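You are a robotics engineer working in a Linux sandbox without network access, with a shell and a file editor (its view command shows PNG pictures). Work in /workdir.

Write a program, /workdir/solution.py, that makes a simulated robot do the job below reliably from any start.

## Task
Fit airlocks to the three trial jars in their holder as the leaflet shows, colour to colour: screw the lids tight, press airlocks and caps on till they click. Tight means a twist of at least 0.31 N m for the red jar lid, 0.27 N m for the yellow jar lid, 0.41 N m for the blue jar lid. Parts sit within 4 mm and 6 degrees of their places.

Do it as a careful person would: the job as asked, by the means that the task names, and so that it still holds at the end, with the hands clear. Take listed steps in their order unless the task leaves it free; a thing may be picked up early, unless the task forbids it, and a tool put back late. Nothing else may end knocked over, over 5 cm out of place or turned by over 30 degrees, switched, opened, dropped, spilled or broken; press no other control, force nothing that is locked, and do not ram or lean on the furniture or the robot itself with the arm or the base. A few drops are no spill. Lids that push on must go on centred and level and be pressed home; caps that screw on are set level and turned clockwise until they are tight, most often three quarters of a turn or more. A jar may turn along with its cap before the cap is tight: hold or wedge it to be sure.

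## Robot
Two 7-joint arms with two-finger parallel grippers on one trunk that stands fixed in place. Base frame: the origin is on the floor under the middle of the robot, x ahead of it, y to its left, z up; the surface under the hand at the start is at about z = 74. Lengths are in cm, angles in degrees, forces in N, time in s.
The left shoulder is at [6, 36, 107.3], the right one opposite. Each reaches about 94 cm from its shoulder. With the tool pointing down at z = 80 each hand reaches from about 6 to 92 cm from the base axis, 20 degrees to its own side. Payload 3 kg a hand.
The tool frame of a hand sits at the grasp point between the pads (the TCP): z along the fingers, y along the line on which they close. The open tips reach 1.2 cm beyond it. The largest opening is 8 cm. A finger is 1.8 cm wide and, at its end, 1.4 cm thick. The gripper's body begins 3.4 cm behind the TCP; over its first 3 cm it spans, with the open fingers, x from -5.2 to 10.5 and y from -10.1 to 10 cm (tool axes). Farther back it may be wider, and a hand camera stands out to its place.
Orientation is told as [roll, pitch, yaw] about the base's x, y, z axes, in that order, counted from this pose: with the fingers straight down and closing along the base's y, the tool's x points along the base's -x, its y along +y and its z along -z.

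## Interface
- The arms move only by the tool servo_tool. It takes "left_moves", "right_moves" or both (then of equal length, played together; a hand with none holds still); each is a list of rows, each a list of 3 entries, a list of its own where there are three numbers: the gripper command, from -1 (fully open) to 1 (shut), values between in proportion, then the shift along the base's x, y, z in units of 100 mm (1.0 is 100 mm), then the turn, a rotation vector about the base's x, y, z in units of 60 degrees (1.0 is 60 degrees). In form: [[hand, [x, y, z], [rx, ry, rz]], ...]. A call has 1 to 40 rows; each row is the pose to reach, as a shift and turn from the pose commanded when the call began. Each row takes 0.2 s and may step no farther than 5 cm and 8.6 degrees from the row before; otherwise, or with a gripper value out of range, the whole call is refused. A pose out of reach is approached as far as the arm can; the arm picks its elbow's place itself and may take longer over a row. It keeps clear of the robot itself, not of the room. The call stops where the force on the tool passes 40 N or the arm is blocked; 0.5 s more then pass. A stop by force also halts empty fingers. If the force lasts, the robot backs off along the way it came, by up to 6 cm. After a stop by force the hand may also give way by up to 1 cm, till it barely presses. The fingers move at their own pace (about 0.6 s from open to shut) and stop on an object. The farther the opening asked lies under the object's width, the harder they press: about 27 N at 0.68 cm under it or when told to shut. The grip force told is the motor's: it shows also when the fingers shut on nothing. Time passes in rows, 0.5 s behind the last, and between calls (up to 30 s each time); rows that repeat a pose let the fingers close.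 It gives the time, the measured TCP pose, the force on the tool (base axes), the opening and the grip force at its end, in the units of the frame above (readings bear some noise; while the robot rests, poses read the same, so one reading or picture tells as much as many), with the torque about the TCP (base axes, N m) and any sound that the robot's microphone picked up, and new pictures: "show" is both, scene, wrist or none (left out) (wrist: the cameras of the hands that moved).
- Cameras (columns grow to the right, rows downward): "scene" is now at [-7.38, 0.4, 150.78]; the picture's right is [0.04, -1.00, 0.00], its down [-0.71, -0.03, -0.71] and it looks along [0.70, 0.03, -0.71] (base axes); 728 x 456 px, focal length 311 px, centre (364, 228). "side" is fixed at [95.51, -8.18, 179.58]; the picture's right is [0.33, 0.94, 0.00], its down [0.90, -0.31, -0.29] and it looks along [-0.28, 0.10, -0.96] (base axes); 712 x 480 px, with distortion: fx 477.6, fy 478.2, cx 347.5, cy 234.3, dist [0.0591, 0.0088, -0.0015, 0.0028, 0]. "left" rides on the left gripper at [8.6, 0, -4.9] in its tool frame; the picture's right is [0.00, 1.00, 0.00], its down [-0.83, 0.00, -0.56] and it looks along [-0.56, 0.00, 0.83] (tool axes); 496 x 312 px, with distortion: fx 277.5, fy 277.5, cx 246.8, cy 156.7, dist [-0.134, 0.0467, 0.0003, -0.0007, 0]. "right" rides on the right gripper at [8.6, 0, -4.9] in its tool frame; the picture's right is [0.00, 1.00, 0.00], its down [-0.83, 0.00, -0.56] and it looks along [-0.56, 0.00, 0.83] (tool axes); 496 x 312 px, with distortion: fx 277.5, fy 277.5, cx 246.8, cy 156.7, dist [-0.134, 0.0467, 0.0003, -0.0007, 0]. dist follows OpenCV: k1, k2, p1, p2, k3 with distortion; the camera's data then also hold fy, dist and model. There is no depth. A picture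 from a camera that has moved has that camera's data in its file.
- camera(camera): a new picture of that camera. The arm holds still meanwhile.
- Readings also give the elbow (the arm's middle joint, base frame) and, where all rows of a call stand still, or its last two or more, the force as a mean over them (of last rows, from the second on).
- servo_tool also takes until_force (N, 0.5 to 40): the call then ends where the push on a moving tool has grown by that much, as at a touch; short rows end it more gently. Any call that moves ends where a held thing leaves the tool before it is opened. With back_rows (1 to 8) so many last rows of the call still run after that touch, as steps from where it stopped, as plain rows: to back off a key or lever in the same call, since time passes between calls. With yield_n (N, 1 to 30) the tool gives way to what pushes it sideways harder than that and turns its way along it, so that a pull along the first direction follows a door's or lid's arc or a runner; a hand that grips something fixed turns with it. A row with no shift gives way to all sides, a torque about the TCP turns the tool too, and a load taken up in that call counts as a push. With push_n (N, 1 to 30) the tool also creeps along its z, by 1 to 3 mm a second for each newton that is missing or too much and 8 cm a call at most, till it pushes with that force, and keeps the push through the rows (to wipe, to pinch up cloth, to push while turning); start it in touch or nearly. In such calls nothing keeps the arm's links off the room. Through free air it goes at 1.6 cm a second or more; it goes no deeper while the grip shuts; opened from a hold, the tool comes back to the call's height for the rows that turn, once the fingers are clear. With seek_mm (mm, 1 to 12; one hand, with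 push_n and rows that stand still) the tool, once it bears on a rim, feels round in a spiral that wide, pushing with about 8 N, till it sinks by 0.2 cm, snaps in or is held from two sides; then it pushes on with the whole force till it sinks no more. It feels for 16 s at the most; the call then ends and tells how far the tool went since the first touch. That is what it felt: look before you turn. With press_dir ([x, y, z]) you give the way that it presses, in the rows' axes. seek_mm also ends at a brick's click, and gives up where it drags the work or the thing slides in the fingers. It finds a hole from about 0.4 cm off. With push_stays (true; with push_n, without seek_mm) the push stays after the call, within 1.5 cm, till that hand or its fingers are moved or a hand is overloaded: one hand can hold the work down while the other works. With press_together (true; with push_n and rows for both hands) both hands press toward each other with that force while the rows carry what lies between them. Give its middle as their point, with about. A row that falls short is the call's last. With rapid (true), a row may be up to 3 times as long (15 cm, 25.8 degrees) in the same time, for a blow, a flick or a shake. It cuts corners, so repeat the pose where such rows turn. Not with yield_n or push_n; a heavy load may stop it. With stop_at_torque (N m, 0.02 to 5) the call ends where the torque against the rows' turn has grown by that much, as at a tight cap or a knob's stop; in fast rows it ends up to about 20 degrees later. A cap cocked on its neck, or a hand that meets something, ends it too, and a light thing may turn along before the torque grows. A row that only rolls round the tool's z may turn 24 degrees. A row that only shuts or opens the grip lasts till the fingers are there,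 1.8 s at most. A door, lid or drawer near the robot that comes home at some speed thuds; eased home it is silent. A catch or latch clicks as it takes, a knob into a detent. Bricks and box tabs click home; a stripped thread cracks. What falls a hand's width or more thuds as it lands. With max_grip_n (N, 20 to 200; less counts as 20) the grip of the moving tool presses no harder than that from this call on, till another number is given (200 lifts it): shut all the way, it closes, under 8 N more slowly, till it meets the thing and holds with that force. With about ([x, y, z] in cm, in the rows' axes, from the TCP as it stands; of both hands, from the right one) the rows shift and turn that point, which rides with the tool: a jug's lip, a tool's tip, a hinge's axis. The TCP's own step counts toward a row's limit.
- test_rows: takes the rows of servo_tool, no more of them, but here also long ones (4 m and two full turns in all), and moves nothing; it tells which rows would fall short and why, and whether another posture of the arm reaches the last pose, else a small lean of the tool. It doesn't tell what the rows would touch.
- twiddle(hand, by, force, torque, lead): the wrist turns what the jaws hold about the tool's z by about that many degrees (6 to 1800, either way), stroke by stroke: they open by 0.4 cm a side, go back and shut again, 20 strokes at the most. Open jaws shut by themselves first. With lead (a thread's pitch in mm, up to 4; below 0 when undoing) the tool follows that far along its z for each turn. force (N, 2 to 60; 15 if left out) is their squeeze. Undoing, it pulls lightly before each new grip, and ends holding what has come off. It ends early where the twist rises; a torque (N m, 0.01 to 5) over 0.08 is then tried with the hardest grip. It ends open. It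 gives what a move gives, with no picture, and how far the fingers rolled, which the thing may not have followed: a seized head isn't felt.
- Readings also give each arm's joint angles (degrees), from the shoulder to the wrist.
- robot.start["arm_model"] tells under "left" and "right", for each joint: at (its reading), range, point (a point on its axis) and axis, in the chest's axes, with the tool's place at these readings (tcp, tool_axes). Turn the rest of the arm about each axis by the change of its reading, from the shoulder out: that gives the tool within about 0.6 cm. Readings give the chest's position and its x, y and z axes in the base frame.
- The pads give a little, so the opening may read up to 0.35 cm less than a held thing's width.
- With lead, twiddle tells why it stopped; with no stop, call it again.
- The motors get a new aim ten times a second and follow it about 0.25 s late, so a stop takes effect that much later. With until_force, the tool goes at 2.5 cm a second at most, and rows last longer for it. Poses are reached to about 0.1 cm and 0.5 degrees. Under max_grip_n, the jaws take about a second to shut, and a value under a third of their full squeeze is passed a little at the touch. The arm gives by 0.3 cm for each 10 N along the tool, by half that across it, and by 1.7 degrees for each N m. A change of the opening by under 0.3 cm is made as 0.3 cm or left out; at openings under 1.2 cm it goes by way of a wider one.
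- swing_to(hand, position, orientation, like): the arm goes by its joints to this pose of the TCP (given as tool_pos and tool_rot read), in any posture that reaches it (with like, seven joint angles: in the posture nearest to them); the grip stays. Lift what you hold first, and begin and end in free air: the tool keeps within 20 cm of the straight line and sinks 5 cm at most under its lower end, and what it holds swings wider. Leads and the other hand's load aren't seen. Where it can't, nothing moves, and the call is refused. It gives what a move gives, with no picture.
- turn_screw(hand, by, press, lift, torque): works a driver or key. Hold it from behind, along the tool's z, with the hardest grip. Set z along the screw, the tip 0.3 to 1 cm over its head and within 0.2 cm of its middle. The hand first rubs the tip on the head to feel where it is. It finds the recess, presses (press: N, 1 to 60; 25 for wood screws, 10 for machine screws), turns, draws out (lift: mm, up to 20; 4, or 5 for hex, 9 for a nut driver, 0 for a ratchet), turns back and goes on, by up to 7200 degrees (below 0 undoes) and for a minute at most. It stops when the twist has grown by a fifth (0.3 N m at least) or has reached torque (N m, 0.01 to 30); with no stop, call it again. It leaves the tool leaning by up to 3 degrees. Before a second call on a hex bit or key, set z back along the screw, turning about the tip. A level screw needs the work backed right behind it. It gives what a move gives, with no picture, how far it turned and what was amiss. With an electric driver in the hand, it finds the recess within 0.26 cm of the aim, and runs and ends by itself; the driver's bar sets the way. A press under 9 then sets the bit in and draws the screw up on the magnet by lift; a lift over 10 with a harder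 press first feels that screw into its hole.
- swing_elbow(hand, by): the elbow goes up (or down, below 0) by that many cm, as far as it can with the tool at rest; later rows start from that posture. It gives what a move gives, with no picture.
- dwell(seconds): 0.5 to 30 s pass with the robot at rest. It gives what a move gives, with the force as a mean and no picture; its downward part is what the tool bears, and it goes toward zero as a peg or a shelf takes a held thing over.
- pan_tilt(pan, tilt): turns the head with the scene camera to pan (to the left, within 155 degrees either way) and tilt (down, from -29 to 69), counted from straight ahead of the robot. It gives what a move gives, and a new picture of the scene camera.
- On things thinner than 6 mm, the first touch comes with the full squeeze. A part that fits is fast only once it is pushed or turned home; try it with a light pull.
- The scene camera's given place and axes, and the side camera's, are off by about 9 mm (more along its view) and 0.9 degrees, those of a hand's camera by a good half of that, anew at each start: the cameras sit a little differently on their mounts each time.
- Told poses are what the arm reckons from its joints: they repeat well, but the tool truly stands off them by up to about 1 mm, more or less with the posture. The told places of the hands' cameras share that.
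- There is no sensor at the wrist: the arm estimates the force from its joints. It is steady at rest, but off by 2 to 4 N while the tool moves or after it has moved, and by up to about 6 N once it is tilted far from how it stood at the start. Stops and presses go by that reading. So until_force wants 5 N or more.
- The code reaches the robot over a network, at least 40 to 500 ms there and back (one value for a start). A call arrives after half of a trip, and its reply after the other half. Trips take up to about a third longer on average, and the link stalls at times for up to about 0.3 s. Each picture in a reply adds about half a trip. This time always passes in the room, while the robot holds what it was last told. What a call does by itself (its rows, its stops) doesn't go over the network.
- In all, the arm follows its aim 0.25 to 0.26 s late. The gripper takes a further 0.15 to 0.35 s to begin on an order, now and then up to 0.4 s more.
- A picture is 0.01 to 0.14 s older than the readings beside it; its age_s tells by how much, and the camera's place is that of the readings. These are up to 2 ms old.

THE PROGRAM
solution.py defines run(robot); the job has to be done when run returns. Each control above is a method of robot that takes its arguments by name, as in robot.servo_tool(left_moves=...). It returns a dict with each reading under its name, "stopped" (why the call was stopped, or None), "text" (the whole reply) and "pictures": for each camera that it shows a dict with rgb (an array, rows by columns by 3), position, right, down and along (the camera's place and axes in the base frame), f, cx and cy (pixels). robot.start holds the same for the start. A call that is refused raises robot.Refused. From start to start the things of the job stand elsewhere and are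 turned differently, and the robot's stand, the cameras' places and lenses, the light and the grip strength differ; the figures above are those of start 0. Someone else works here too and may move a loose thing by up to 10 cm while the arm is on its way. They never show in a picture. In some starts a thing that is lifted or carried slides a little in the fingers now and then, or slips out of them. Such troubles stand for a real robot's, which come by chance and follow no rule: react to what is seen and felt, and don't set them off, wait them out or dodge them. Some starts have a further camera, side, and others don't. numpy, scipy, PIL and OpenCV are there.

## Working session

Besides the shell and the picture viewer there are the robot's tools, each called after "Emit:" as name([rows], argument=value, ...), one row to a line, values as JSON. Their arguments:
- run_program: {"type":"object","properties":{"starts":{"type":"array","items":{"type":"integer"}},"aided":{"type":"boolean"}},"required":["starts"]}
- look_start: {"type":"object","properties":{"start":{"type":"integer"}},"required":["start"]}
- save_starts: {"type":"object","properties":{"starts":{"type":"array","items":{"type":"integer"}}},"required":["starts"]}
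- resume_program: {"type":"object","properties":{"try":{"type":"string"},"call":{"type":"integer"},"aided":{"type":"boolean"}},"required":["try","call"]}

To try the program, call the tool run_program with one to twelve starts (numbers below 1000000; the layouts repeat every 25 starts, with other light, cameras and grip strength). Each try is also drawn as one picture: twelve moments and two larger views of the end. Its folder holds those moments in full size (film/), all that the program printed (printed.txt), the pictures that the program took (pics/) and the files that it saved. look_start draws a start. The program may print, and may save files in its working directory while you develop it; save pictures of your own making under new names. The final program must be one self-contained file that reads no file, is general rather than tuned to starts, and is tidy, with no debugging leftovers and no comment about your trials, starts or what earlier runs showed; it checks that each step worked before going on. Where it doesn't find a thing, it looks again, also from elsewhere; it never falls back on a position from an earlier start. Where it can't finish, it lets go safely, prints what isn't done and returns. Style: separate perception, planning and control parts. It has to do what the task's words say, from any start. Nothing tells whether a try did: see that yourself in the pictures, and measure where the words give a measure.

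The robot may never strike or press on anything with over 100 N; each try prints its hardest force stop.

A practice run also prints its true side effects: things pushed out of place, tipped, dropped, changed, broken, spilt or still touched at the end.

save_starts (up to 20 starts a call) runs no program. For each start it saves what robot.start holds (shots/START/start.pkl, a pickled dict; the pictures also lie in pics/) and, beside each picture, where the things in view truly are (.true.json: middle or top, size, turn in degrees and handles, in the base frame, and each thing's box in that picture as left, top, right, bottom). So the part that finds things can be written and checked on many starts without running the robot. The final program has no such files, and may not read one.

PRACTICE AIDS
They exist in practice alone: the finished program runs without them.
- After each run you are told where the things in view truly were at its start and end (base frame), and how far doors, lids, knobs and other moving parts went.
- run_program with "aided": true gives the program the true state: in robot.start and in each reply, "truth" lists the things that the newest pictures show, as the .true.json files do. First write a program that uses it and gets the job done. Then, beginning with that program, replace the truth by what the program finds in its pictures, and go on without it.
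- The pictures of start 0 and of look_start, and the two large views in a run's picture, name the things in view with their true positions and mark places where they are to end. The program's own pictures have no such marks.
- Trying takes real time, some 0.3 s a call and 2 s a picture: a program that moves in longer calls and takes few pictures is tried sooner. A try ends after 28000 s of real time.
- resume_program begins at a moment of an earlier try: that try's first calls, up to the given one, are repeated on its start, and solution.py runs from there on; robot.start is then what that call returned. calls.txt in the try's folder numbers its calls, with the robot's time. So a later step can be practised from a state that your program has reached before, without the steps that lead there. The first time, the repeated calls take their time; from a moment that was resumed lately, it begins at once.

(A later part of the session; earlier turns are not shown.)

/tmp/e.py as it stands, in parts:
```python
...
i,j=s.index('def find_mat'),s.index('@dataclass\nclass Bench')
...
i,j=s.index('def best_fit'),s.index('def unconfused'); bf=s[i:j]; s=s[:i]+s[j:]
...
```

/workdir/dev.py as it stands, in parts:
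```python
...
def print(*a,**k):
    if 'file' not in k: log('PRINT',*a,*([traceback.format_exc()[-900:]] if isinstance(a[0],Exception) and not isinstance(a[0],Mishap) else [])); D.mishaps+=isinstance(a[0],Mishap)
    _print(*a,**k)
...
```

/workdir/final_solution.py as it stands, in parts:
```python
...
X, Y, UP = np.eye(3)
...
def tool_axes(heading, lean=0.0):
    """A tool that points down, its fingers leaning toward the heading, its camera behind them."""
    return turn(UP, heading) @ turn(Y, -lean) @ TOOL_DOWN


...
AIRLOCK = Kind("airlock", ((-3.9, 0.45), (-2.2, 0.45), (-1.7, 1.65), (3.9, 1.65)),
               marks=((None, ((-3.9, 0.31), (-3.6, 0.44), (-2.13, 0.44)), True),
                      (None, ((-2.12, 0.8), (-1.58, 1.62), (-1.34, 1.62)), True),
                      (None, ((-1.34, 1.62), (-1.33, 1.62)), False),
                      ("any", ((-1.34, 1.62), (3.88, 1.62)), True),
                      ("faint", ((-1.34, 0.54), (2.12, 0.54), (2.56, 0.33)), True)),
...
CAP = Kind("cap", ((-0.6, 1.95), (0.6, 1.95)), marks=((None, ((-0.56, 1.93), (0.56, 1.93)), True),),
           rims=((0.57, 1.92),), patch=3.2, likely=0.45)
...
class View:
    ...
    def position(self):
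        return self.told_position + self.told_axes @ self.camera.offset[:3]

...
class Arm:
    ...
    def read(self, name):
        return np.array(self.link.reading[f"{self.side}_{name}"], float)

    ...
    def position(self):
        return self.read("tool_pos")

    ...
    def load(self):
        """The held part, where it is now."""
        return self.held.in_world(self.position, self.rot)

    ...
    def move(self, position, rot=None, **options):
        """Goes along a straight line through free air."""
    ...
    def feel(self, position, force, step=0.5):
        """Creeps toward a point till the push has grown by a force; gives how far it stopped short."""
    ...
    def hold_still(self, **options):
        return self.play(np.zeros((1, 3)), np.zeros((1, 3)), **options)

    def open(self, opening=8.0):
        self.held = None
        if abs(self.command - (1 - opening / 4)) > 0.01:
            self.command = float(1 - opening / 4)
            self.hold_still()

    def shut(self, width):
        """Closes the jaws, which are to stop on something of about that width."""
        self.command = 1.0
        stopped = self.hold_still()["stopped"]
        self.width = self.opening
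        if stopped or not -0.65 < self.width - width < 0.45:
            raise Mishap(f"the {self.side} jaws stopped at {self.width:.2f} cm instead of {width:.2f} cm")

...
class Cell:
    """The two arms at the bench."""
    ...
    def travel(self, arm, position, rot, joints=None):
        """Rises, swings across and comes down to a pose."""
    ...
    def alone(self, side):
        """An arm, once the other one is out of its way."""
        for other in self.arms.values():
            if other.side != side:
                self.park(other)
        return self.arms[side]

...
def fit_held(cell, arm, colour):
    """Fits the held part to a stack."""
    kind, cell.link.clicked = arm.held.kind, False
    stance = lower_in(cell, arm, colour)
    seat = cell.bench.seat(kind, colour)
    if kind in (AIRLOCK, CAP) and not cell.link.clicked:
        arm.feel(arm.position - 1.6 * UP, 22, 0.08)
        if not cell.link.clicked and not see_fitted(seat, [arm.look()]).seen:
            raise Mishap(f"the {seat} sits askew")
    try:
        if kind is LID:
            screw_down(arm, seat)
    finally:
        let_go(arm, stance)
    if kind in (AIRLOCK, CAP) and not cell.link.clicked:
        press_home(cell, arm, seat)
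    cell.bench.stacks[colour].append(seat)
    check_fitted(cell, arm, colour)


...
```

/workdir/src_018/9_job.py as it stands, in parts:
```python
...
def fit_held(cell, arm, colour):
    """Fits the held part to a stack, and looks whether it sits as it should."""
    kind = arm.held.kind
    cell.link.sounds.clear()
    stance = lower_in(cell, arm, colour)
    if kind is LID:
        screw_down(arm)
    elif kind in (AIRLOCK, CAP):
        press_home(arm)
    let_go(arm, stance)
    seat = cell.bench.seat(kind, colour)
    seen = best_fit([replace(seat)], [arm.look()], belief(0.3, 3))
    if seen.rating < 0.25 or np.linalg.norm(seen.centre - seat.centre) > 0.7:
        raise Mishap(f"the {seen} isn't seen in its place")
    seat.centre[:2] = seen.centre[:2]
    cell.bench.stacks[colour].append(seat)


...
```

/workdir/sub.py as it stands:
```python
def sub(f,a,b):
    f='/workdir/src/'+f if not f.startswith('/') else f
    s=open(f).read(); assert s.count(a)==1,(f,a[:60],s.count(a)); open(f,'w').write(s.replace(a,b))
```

View /workdir/v/a.png

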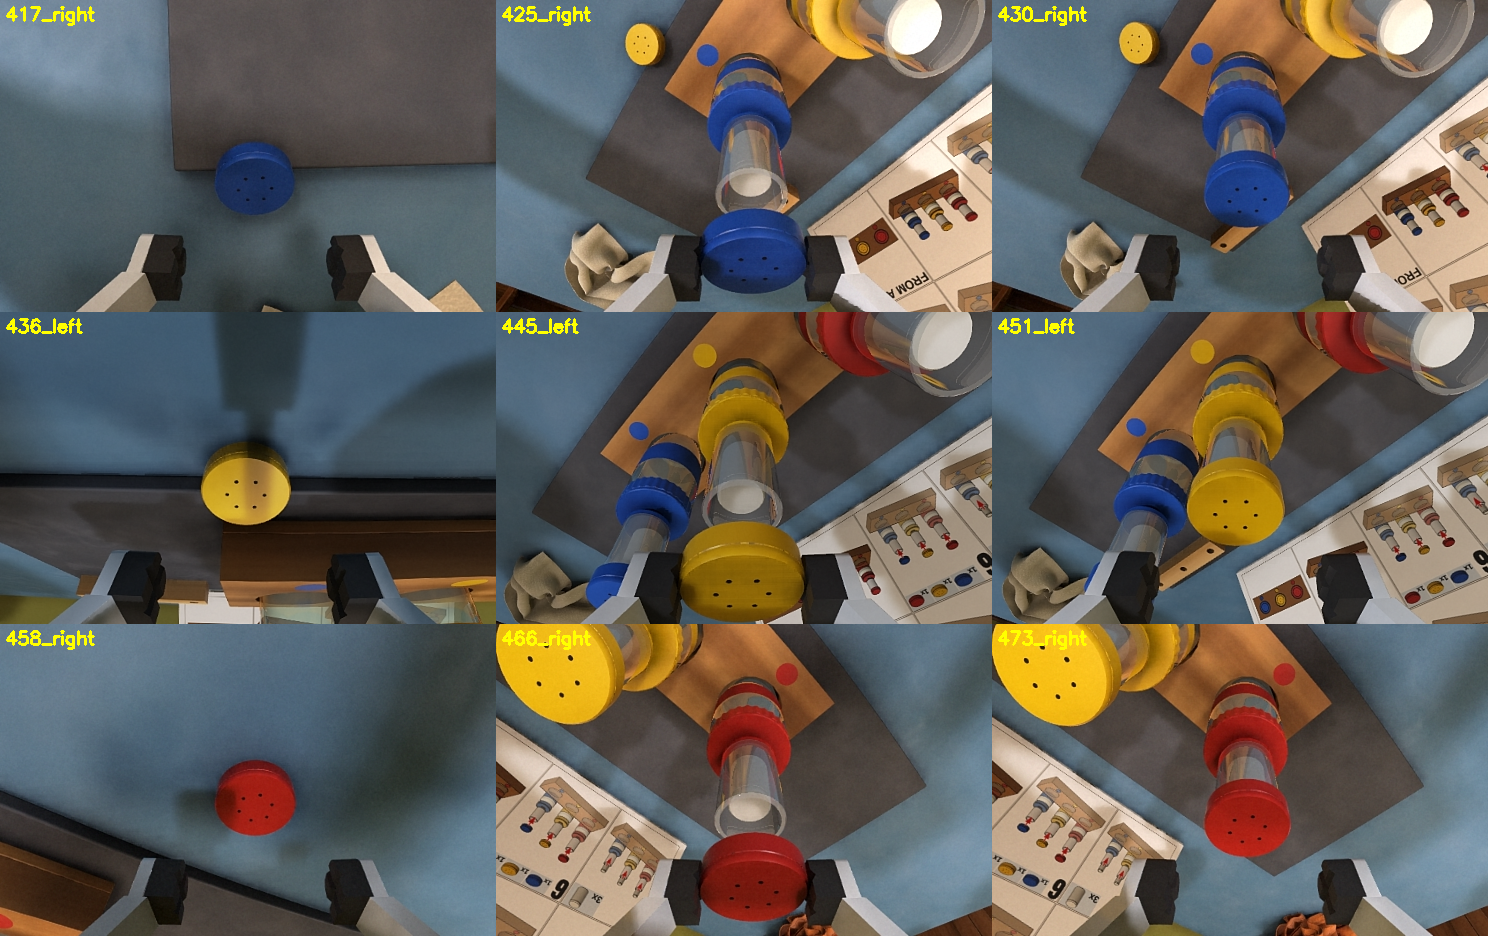

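```bash
cd /workdir && python3 - <<'E'
import glob,os,json,numpy as np
for d in sorted(glob.glob('runs/03[34]_start*')):
    fs=sorted(glob.glob(d+'/pics/*.json'),key=lambda f:int(os.path.basename(f).split('_')[0]))
    P=[(int(os.path.basename(f).split('_')[0]),json.load(open(f))) for f in fs]
    out=[]
    for (a,ja),(b,jb) in zip(P,P[1:]):
        down=lambda j:abs(j['along'][2]+.83)<.02 and abs(j['down'][2]-.56)<.03
        if down(ja) and down(jb) and 101<ja['position'][2]<103 and 101<jb['position'][2]<103.5 and np.linalg.norm(np.subtract(ja['position'],jb['position'])[:2])<1 and b-a>3:
            t=np.array(jb['position'])-8.6*(-.56*np.array(jb['along'])-.83*np.array(jb['down']))
            out.append(f"y{t[1]:.0f}:{b-a}")
    print(d[5:],out[-6:])
E
cat > pull.py <<'E'


def run(robot):
    cell = Cell(robot)
    arm, xy = cell.alone("right"), (64.7, -13.4)
    call = cell.link.call
    def logged(control, **a):
        reply = call(control, **a)
        if reply.get("heard"): print("   heard", reply["heard"])
        return reply
    cell.link.call = logged
    def tell(tag):
        reply = arm.hold_still(show="wrist")
        z = {t["name"][5:]: t["centre"][2] for t in reply.get("truth", []) if "blue" in t["name"]}
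        print(tag, arm.position[2], arm.read("wrist_force")[2], z)
        return z
    arm.open(5.5)
    cell.travel(arm, np.r_[xy, 101.0], tool_axes(0))
    for force in (7, 7, 8.5, 10, 11.5, 13, 15):
        arm.feel(np.r_[xy, 94.15], 10)
        arm.shut(3.9)
        arm.move(np.r_[xy, 95.35])
        if tell("lifted").get("jar lid", 0) > 87: 
            arm.feel(np.r_[xy, 94.1], 7, 0.2)
            break
        cell.link.clicked = False
        arm.feel(np.r_[xy, 93.7], force, 0.3)
        tell(f"felt {force} clicked {cell.link.clicked}")
        arm.open(5.5)
        arm.move(np.r_[xy, 97.0])
        tell("let go")
    arm.feel(arm.position - 1.6 * UP, 22, 0.08)
    tell("pushed")
    arm.move(arm.position + UP)
    tell("lifted")
    arm.feel(arm.position - UP, 7, 0.2)
    arm.open(5.5)
    arm.move(np.r_[xy, 99.0])
    tell("let go")
E
cat final_solution.py pull.py > solution.py && python3 -m py_compile solution.py
```

```text
033_start330 ['y6:6', 'y-4:13', 'y-14:6']
033_start331 ['y-9:8', 'y1:7', 'y10:7']
033_start332 ['y6:6', 'y-3:6', 'y15:18']
033_start333 ['y-9:7', 'y1:7', 'y10:6']
033_start334 ['y-4:6', 'y-13:7', 'y5:7']
033_start335 ['y-4:7', 'y16:6', 'y6:6']
033_start336 ['y5:6', 'y-14:7']
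033_start337 ['y-9:6', 'y1:7', 'y-19:6']
033_start338 ['y-9:6', 'y0:6']
033_start339 ['y1:8', 'y-8:7', 'y10:7']
034_start340 ['y1:8', 'y10:6', 'y-9:7']
034_start341 ['y-13:7', 'y-4:7', 'y6:6']
034_start342 ['y10:6', 'y-8:7', 'y1:6']
034_start343 ['y-3:7', 'y6:7', 'y16:6']
034_start344 ['y6:6', 'y-3:7', 'y15:7']
034_start345 ['y1:6', 'y-8:7', 'y11:7']
034_start346 ['y1:8', 'y-9:6', 'y11:6']
034_start347 ['y-9:25', 'y-9:21', 'y11:7', 'y1:7', 'y-9:6']
034_start348 ['y-13:5', 'y-4:6', 'y5:7']
034_start349 ['y-19:8', 'y-9:8', 'y0:6']
```

Emit:
resume_program(try="034_start348", call=429, aided=true)

```text
start 348: the program ran to its end; ended at 898 s after 78 calls; force stops 0; side effects: none; picture: runs/036_start348/film.png
truly, at the start (base frame, cm): red trial jar middle [78.4, -3.5, 80.4], turned -102.0 degrees; white float middle [72.7, -16.4, 76.6], turned -29.0 degrees; yellow trial jar middle [78.2, 28.2, 80.4], turned 90.0 degrees; white float middle [70.6, -27.7, 76.6], turned -43.0 degrees; blue trial jar middle [77.9, 4.8, 80.4], turned 75.0 degrees; white float middle [71.1, -34.6, 76.6], turned 123.0 degrees; red jar lid middle [66.7, 25.3, 75.9], turned -88.0 degrees; red airlock middle [78.0, -29.0, 79.3], turned -90.0 degrees; red airlock cap middle [77.5, -12.0, 75.6], turned -90.0 degrees; yellow jar lid middle [68.5, 16.0, 75.9], turned -90.0 degrees; yellow airlock middle [78.0, -35.0, 79.3], turned -90.0 degrees; yellow airlock cap middle [55.0, -17.2, 75.2], turned -90.0 degrees; blue jar lid middle [56.1, 24.2, 75.9], turned 107.0 degrees; blue airlock middle [77.5, -17.4, 76.6], turned -72.0 degrees; blue airlock cap middle [60.2, -38.4, 75.5], turned 127.0 degrees; jar holder middle [64.0, -4.0, 76.8], turned -90.0 degrees
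truly, at the end (base frame, cm): red trial jar middle [64.9, 5.3, 81.4], turned -76.0 degrees; white float middle [64.9, 5.4, 90.8], turned 151.0 degrees; yellow trial jar middle [64.9, -4.0, 81.4], turned -49.0 degrees; white float middle [64.7, -13.3, 90.8], turned -66.0 degrees; blue trial jar middle [64.7, -13.4, 81.4], turned -87.0 degrees; white float middle [64.8, -4.0, 90.8], turned -154.0 degrees; red jar lid middle [64.9, 5.3, 86.6], turned -170.0 degrees; red airlock middle [64.9, 5.3, 89.6], turned 38.0 degrees; red airlock cap middle [64.9, 5.3, 93.2], turned -90.0 degrees; yellow jar lid middle [64.9, -4.0, 86.6], turned -169.0 degrees; yellow airlock middle [64.9, -4.0, 89.6], turned -82.0 degrees; yellow airlock cap middle [64.9, -4.0, 93.2], turned -137.0 degrees; blue jar lid middle [64.7, -13.4, 86.6], turned 60.0 degrees; blue airlock middle [64.7, -13.4, 89.6], turned -50.0 degrees; blue airlock cap middle [64.7, -13.4, 93.4], turned 161.0 degrees; jar holder middle [64.0, -4.0, 76.8], turned -90.0 degrees
lifted 95.33 -1.2 {'trial jar': 81.4, 'jar lid': 86.6, 'airlock': 89.6, 'airlock cap': 94.5}
felt 7 clicked False 94.16 -0.5 {'trial jar': 81.4, 'jar lid': 86.6, 'airlock': 89.6, 'airlock cap': 93.4}
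let go 96.96 -0.6 {'trial jar': 81.4, 'jar lid': 86.6, 'airlock': 89.6, 'airlock cap': 93.4}
lifted 95.32 -0.6 {'trial jar': 81.4, 'jar lid': 86.6, 'airlock': 89.6, 'airlock cap': 94.6}
felt 7 clicked False 94.11 -0.6 {'trial jar': 81.4, 'jar lid': 86.6, 'airlock': 89.6, 'airlock cap': 93.4}
let go 97.04 -0.9 {'trial jar': 81.4, 'jar lid': 86.6, 'airlock': 89.6, 'airlock cap': 93.4}
lifted 95.29 -1.1 {'trial jar': 81.4, 'jar lid': 86.6, 'airlock': 89.6, 'airlock cap': 94.5}
felt 8.5 clicked False 94.16 -0.7 {'trial jar': 81.4, 'jar lid': 86.6, 'airlock': 89.6, 'airlock cap': 93.4}
let go 96.99 -1.8 {'trial jar': 81.4, 'jar lid': 86.6, 'airlock': 89.6, 'airlock cap': 93.4}
lifted 95.36 -1.9 {'trial jar': 81.4, 'jar lid': 86.6, 'airlock': 89.6, 'airlock cap': 94.6}
felt 10 clicked False 94.11 -0.1 {'trial jar': 81.4, 'jar lid': 86.6, 'airlock': 89.6, 'airlock cap': 93.4}
let go 96.98 0.4 {'trial jar': 81.4, 'jar lid': 86.6, 'airlock': 89.6, 'airlock cap': 93.4}
lifted 95.3 -2.2 {'trial jar': 81.4, 'jar lid': 86.6, 'airlock': 89.6, 'airlock cap': 94.5}
felt 11.5 clicked False 94.16 -1.0 {'trial jar': 81.4, 'jar lid': 86.6, 'airlock': 89.7, 'airlock cap': 93.4}
let go 96.98 -1.7 {'trial jar': 81.4, 'jar lid': 86.6, 'airlock': 89.6, 'airlock cap': 93.4}
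lifted 95.29 0.5 {'trial jar': 81.4, 'jar lid': 86.6, 'airlock': 89.6, 'airlock cap': 94.5}
felt 13 clicked False 94.19 -0.8 {'trial jar': 81.4, 'jar lid': 86.6, 'airlock': 89.6, 'airlock cap': 93.4}
let go 97.01 -1.5 {'trial jar': 81.4, 'jar lid': 86.6, 'airlock': 89.6, 'airlock cap': 93.4}
lifted 95.32 -1.8 {'trial jar': 81.4, 'jar lid': 86.6, 'airlock': 89.6, 'airlock cap': 94.5}
felt 15 clicked False 94.2 0.5 {'trial jar': 81.4, 'jar lid': 86.6, 'airlock': 89.6, 'airlock cap': 93.4}
   heard snap
let go 96.99 -0.3 {'trial jar': 81.4, 'jar lid': 86.6, 'airlock': 89.6, 'airlock cap': 93.4}
pushed 95.36 -1.2 {'trial jar': 81.4, 'jar lid': 86.6, 'airlock': 89.6, 'airlock cap': 93.4}
lifted 96.37 -0.3 {'trial jar': 81.4, 'jar lid': 86.6, 'airlock': 89.6, 'airlock cap': 93.4}
let go 99.06 -1.0 {'trial jar': 81.4, 'jar lid': 86.6, 'airlock': 89.6, 'airlock cap': 93.4}
```

```bash
cd /workdir && for r in 033_start334 034_start342 034_start346 034_start343; do echo $r; tail -68 runs/$r/calls.txt | awk '{d=$2-p; p=$2; printf "%s%.1f ", ($4=="swing_to"?"S":""), d}'; echo; done
cat > pull.py <<'E'


def run(robot):
    cell = Cell(robot)
    arm, xy = cell.alone("right"), (64.7, -13.4)
    call = cell.link.call
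    def logged(control, **a):
        reply = call(control, **a)
        if "until_force" in a and a["until_force"] > 11 or reply.get("heard"):
            print("   ", reply["time_s"], "heard", reply.get("heard"), "|", reply["stopped"], reply["right_tool_pos"][2])
        if reply.get("heard"): print(reply["text"][:500])
        return reply
    cell.link.call = logged
    def tell(tag):
        reply = arm.hold_still(show="wrist")
        z = {t["name"][5:]: t["centre"][2] for t in reply.get("truth", []) if "blue" in t["name"]}
        print(tag, reply["time_s"], arm.position[2], arm.read("wrist_force")[2], list(z.values()))
        return z
    arm.open(5.5)
    cell.travel(arm, np.r_[xy, 101.0], tool_axes(0))
    for force, step in ((15, 0.3), (15, 0.3), (17, 0.3), (20, 0.3), (22, 0.08), (22, 0.08), (0, 0)):
        arm.feel(np.r_[xy, 94.15], 10)
        arm.shut(3.9)
        arm.move(np.r_[xy, 95.35])
        if tell("lifted").get("jar lid", 0) > 87 or not force:
            arm.feel(np.r_[xy, 94.1], 7, 0.2)
            break
        cell.link.clicked = False
        if step < 0.1:
            arm.feel(np.r_[xy, 93.7], 7, 0.3)
        arm.feel(np.r_[xy, 93.7 if step > 0.1 else 92.55], force, step)
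        tell(f"felt {force} clicked {cell.link.clicked}")
        arm.open(5.5)
        tell("opened")
        arm.move(np.r_[xy, 97.0])
    arm.open(5.5)
    arm.move(np.r_[xy, 99.0])
    tell("let go")
E
cat final_solution.py pull.py > solution.py && python3 -m py_compile solution.py
```

```text
033_start334
735.7 1.3 0.8 2.1 S3.3 S2.1 S2.3 1.1 0.8 1.3 1.9 1.7 1.1 2.3 S4.2 0.9 0.9 1.9 2.1 4.7 1.2 1.1 0.8 2.2 1.0 S3.2 S3.6 1.1 0.9 1.2 1.9 1.8 1.0 2.3 S2.2 S2.3 0.9 0.9 1.3 2.1 4.6 0.9 1.3 1.0 0.9 1.7 1.0 S2.0 1.9 1.0 1.3 1.8 1.8 1.1 2.2 S4.2 0.9 0.9 1.3 2.2 4.6 0.9 1.1 1.0 0.9 1.4 1.3 S3.4 
034_start342
S824.9 1.0 0.9 1.3 2.2 1.3 1.2 0.9 2.0 S2.2 1.6 0.9 1.3 1.8 1.8 1.0 2.3 S2.4 1.0 0.9 1.3 2.0 5.0 1.0 1.0 0.9 1.6 S5.6 1.7 0.8 1.3 1.9 1.2 1.2 2.4 S4.7 1.0 0.8 1.8 2.2 4.8 1.0 1.1 0.8 1.5 1.7 S3.5 S2.7 1.9 0.8 1.3 1.8 1.3 1.0 3.2 S2.9 S3.9 1.6 0.9 1.3 2.1 4.4 1.5 1.0 0.9 1.3 1.2 S2.8 
034_start346
895.2 1.2 1.0 2.4 S3.1 S2.6 S2.8 S2.5 1.2 1.8 1.5 2.0 1.9 1.2 2.3 S1.9 1.0 1.0 1.5 2.3 4.9 1.0 1.4 1.2 1.0 3.0 1.2 S3.1 S3.3 1.2 1.0 1.5 2.0 2.0 1.2 2.4 S3.8 1.0 1.0 1.6 2.2 4.8 1.4 1.2 1.0 1.8 S3.8 S2.3 S3.7 1.2 1.0 1.5 2.0 1.9 1.2 2.4 S2.5 1.0 1.0 1.5 2.3 4.9 1.2 1.2 1.0 1.8 2.2 S3.4 
034_start343
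858.7 1.3 2.0 1.2 1.1 0.8 1.7 S3.7 S2.8 1.0 0.8 1.3 1.8 1.7 1.0 2.3 S5.6 0.8 0.8 1.9 2.2 4.6 0.9 1.0 1.0 0.8 1.5 1.0 S4.5 1.8 0.8 1.3 1.8 2.1 1.0 2.3 S2.1 0.8 0.8 1.2 2.0 4.8 1.2 1.0 0.8 2.3 S2.9 S2.0 S2.4 1.0 0.8 1.3 1.8 1.7 1.0 2.3 S5.1 0.8 1.0 1.2 2.1 4.8 1.3 1.0 0.8 1.6 1.2 S4.1 
```

Emit:
resume_program(try="034_start348", call=429, aided=true)

```text
start 348: the program ran to its end; ended at 878 s after 60 calls; force stops 0; side effects: none; picture: runs/037_start348/film.png
truly, at the start (base frame, cm): red trial jar middle [78.4, -3.5, 80.4], turned -102.0 degrees; white float middle [72.7, -16.4, 76.6], turned -29.0 degrees; yellow trial jar middle [78.2, 28.2, 80.4], turned 90.0 degrees; white float middle [70.6, -27.7, 76.6], turned -43.0 degrees; blue trial jar middle [77.9, 4.8, 80.4], turned 75.0 degrees; white float middle [71.1, -34.6, 76.6], turned 123.0 degrees; red jar lid middle [66.7, 25.3, 75.9], turned -88.0 degrees; red airlock middle [78.0, -29.0, 79.3], turned -90.0 degrees; red airlock cap middle [77.5, -12.0, 75.6], turned -90.0 degrees; yellow jar lid middle [68.5, 16.0, 75.9], turned -90.0 degrees; yellow airlock middle [78.0, -35.0, 79.3], turned -90.0 degrees; yellow airlock cap middle [55.0, -17.2, 75.2], turned -90.0 degrees; blue jar lid middle [56.1, 24.2, 75.9], turned 107.0 degrees; blue airlock middle [77.5, -17.4, 76.6], turned -72.0 degrees; blue airlock cap middle [60.2, -38.4, 75.5], turned 127.0 degrees; jar holder middle [64.0, -4.0, 76.8], turned -90.0 degrees
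truly, at the end (base frame, cm): red trial jar middle [64.9, 5.3, 81.4], turned -76.0 degrees; white float middle [64.9, 5.4, 90.8], turned 151.0 degrees; yellow trial jar middle [64.9, -4.0, 81.4], turned -49.0 degrees; white float middle [64.7, -13.5, 90.8], turned -66.0 degrees; blue trial jar middle [64.7, -13.4, 81.4], turned -87.0 degrees; white float middle [64.8, -4.0, 90.8], turned -154.0 degrees; red jar lid middle [64.9, 5.3, 86.6], turned -170.0 degrees; red airlock middle [64.9, 5.3, 89.6], turned 38.0 degrees; red airlock cap middle [64.9, 5.3, 93.2], turned -90.0 degrees; yellow jar lid middle [64.9, -4.0, 86.6], turned -169.0 degrees; yellow airlock middle [64.9, -4.0, 89.6], turned -82.0 degrees; yellow airlock cap middle [64.9, -4.0, 93.2], turned -137.0 degrees; blue jar lid middle [64.7, -13.4, 86.6], turned 60.0 degrees; blue airlock middle [64.7, -13.4, 89.6], turned -50.0 degrees; blue airlock cap middle [64.7, -13.4, 93.3], turned 162.0 degrees; jar holder middle [64.0, -4.0, 76.8], turned -90.0 degrees
lifted 812.4 95.29 -1.1 [81.4, 86.6, 89.6, 94.5]
    814.2 heard None | None 94.14
felt 15 clicked False 815.8 94.17 -1.3 [81.4, 86.6, 89.6, 93.4]
opened 817.8 94.18 -1.6 [81.4, 86.6, 89.6, 93.4]
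lifted 823.3 95.35 -0.7 [81.4, 86.6, 89.6, 94.6]
    825.1 heard None | None 94.09
felt 15 clicked False 826.7 94.11 -0.8 [81.4, 86.6, 89.6, 93.4]
opened 828.7 94.11 -1.2 [81.4, 86.6, 89.6, 93.4]
lifted 835.0 95.36 -0.2 [81.4, 86.6, 89.6, 94.6]
    836.8 heard None | None 94.13
felt 17 clicked False 838.4 94.16 -0.9 [81.4, 86.6, 89.6, 93.4]
opened 840.4 94.16 -1.1 [81.4, 86.6, 89.6, 93.4]
lifted 846.6 95.34 -1.6 [81.4, 86.6, 89.6, 94.6]
    848.4 heard None | None 94.17
felt 20 clicked False 850.0 94.2 -1.1 [81.4, 86.6, 89.7, 93.4]
opened 851.8 94.2 -1.3 [81.4, 86.6, 89.6, 93.4]
lifted 857.8 95.36 -1.7 [81.4, 86.6, 89.6, 94.6]
    864.0 heard snap | stopped in row 18 (right hand): the force on the tool changed by as much as was asked; the commanded pose now lies on the row's line, as far along as the tool got 93.98
time_s: 864.0
left_tool_pos: [35.98, 56.02, 107.96]
left_tool_rot: [-0.1, 0.0, 0.0]
left_wrist_force: [-1.2, 1.6, -0.3]
left_moment: [-0.09, -0.07, -0.13]
left_grip_width: 8.01
left_grip_force: 0.1
left_joint angles: [-12.5, -36.1, -19.3, 149.8, -12.3, 65.3, -23.2]
left_elbow: [-6.61, 36.01, 137.4]
right_tool_pos: [64.73, -13.34, 93.98]
right_tool_rot: [-0.1, 0.1, 0.0]
right_wrist_force: [-0.3, 1.1, -0.8]
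right_moment: [-0.23, -0.23, 0.31]
right_grip_width: 3.81
right_grip_force: 39.1
right_join
felt 22 clicked True 864.8 93.98 -1.1 [81.4, 86.6, 89.7, 93.3]
opened 866.8 93.94 -1.3 [81.4, 86.6, 89.6, 93.3]
lifted 872.9 95.32 -3.3 [82.5, 87.7, 90.8, 94.4]
let go 878.0 99.01 -1.2 [81.4, 86.6, 89.6, 93.3]
```

```bash
cd /workdir && python3 - <<'E'
from sub import sub
sub('9_job.py','''    if kind in (AIRLOCK, CAP) and not cell.link.clicked:
        arm.feel(arm.position - 1.6 * UP, 22, 0.08)''','''    if kind in (AIRLOCK, CAP):
        arm.feel(arm.position - 1.6 * UP, 22, 0.08)''')
E
./build.sh && diff final_solution.py solution.py; cp solution.py final_solution.py; rm -rf src_038; cp -r src src_038; grep -c "DEV ONLY\|def tell" solution.py
```

```text
2155 solution.py
1919c1919
<     if kind in (AIRLOCK, CAP) and not cell.link.clicked:
---
>     if kind in (AIRLOCK, CAP):
0
```

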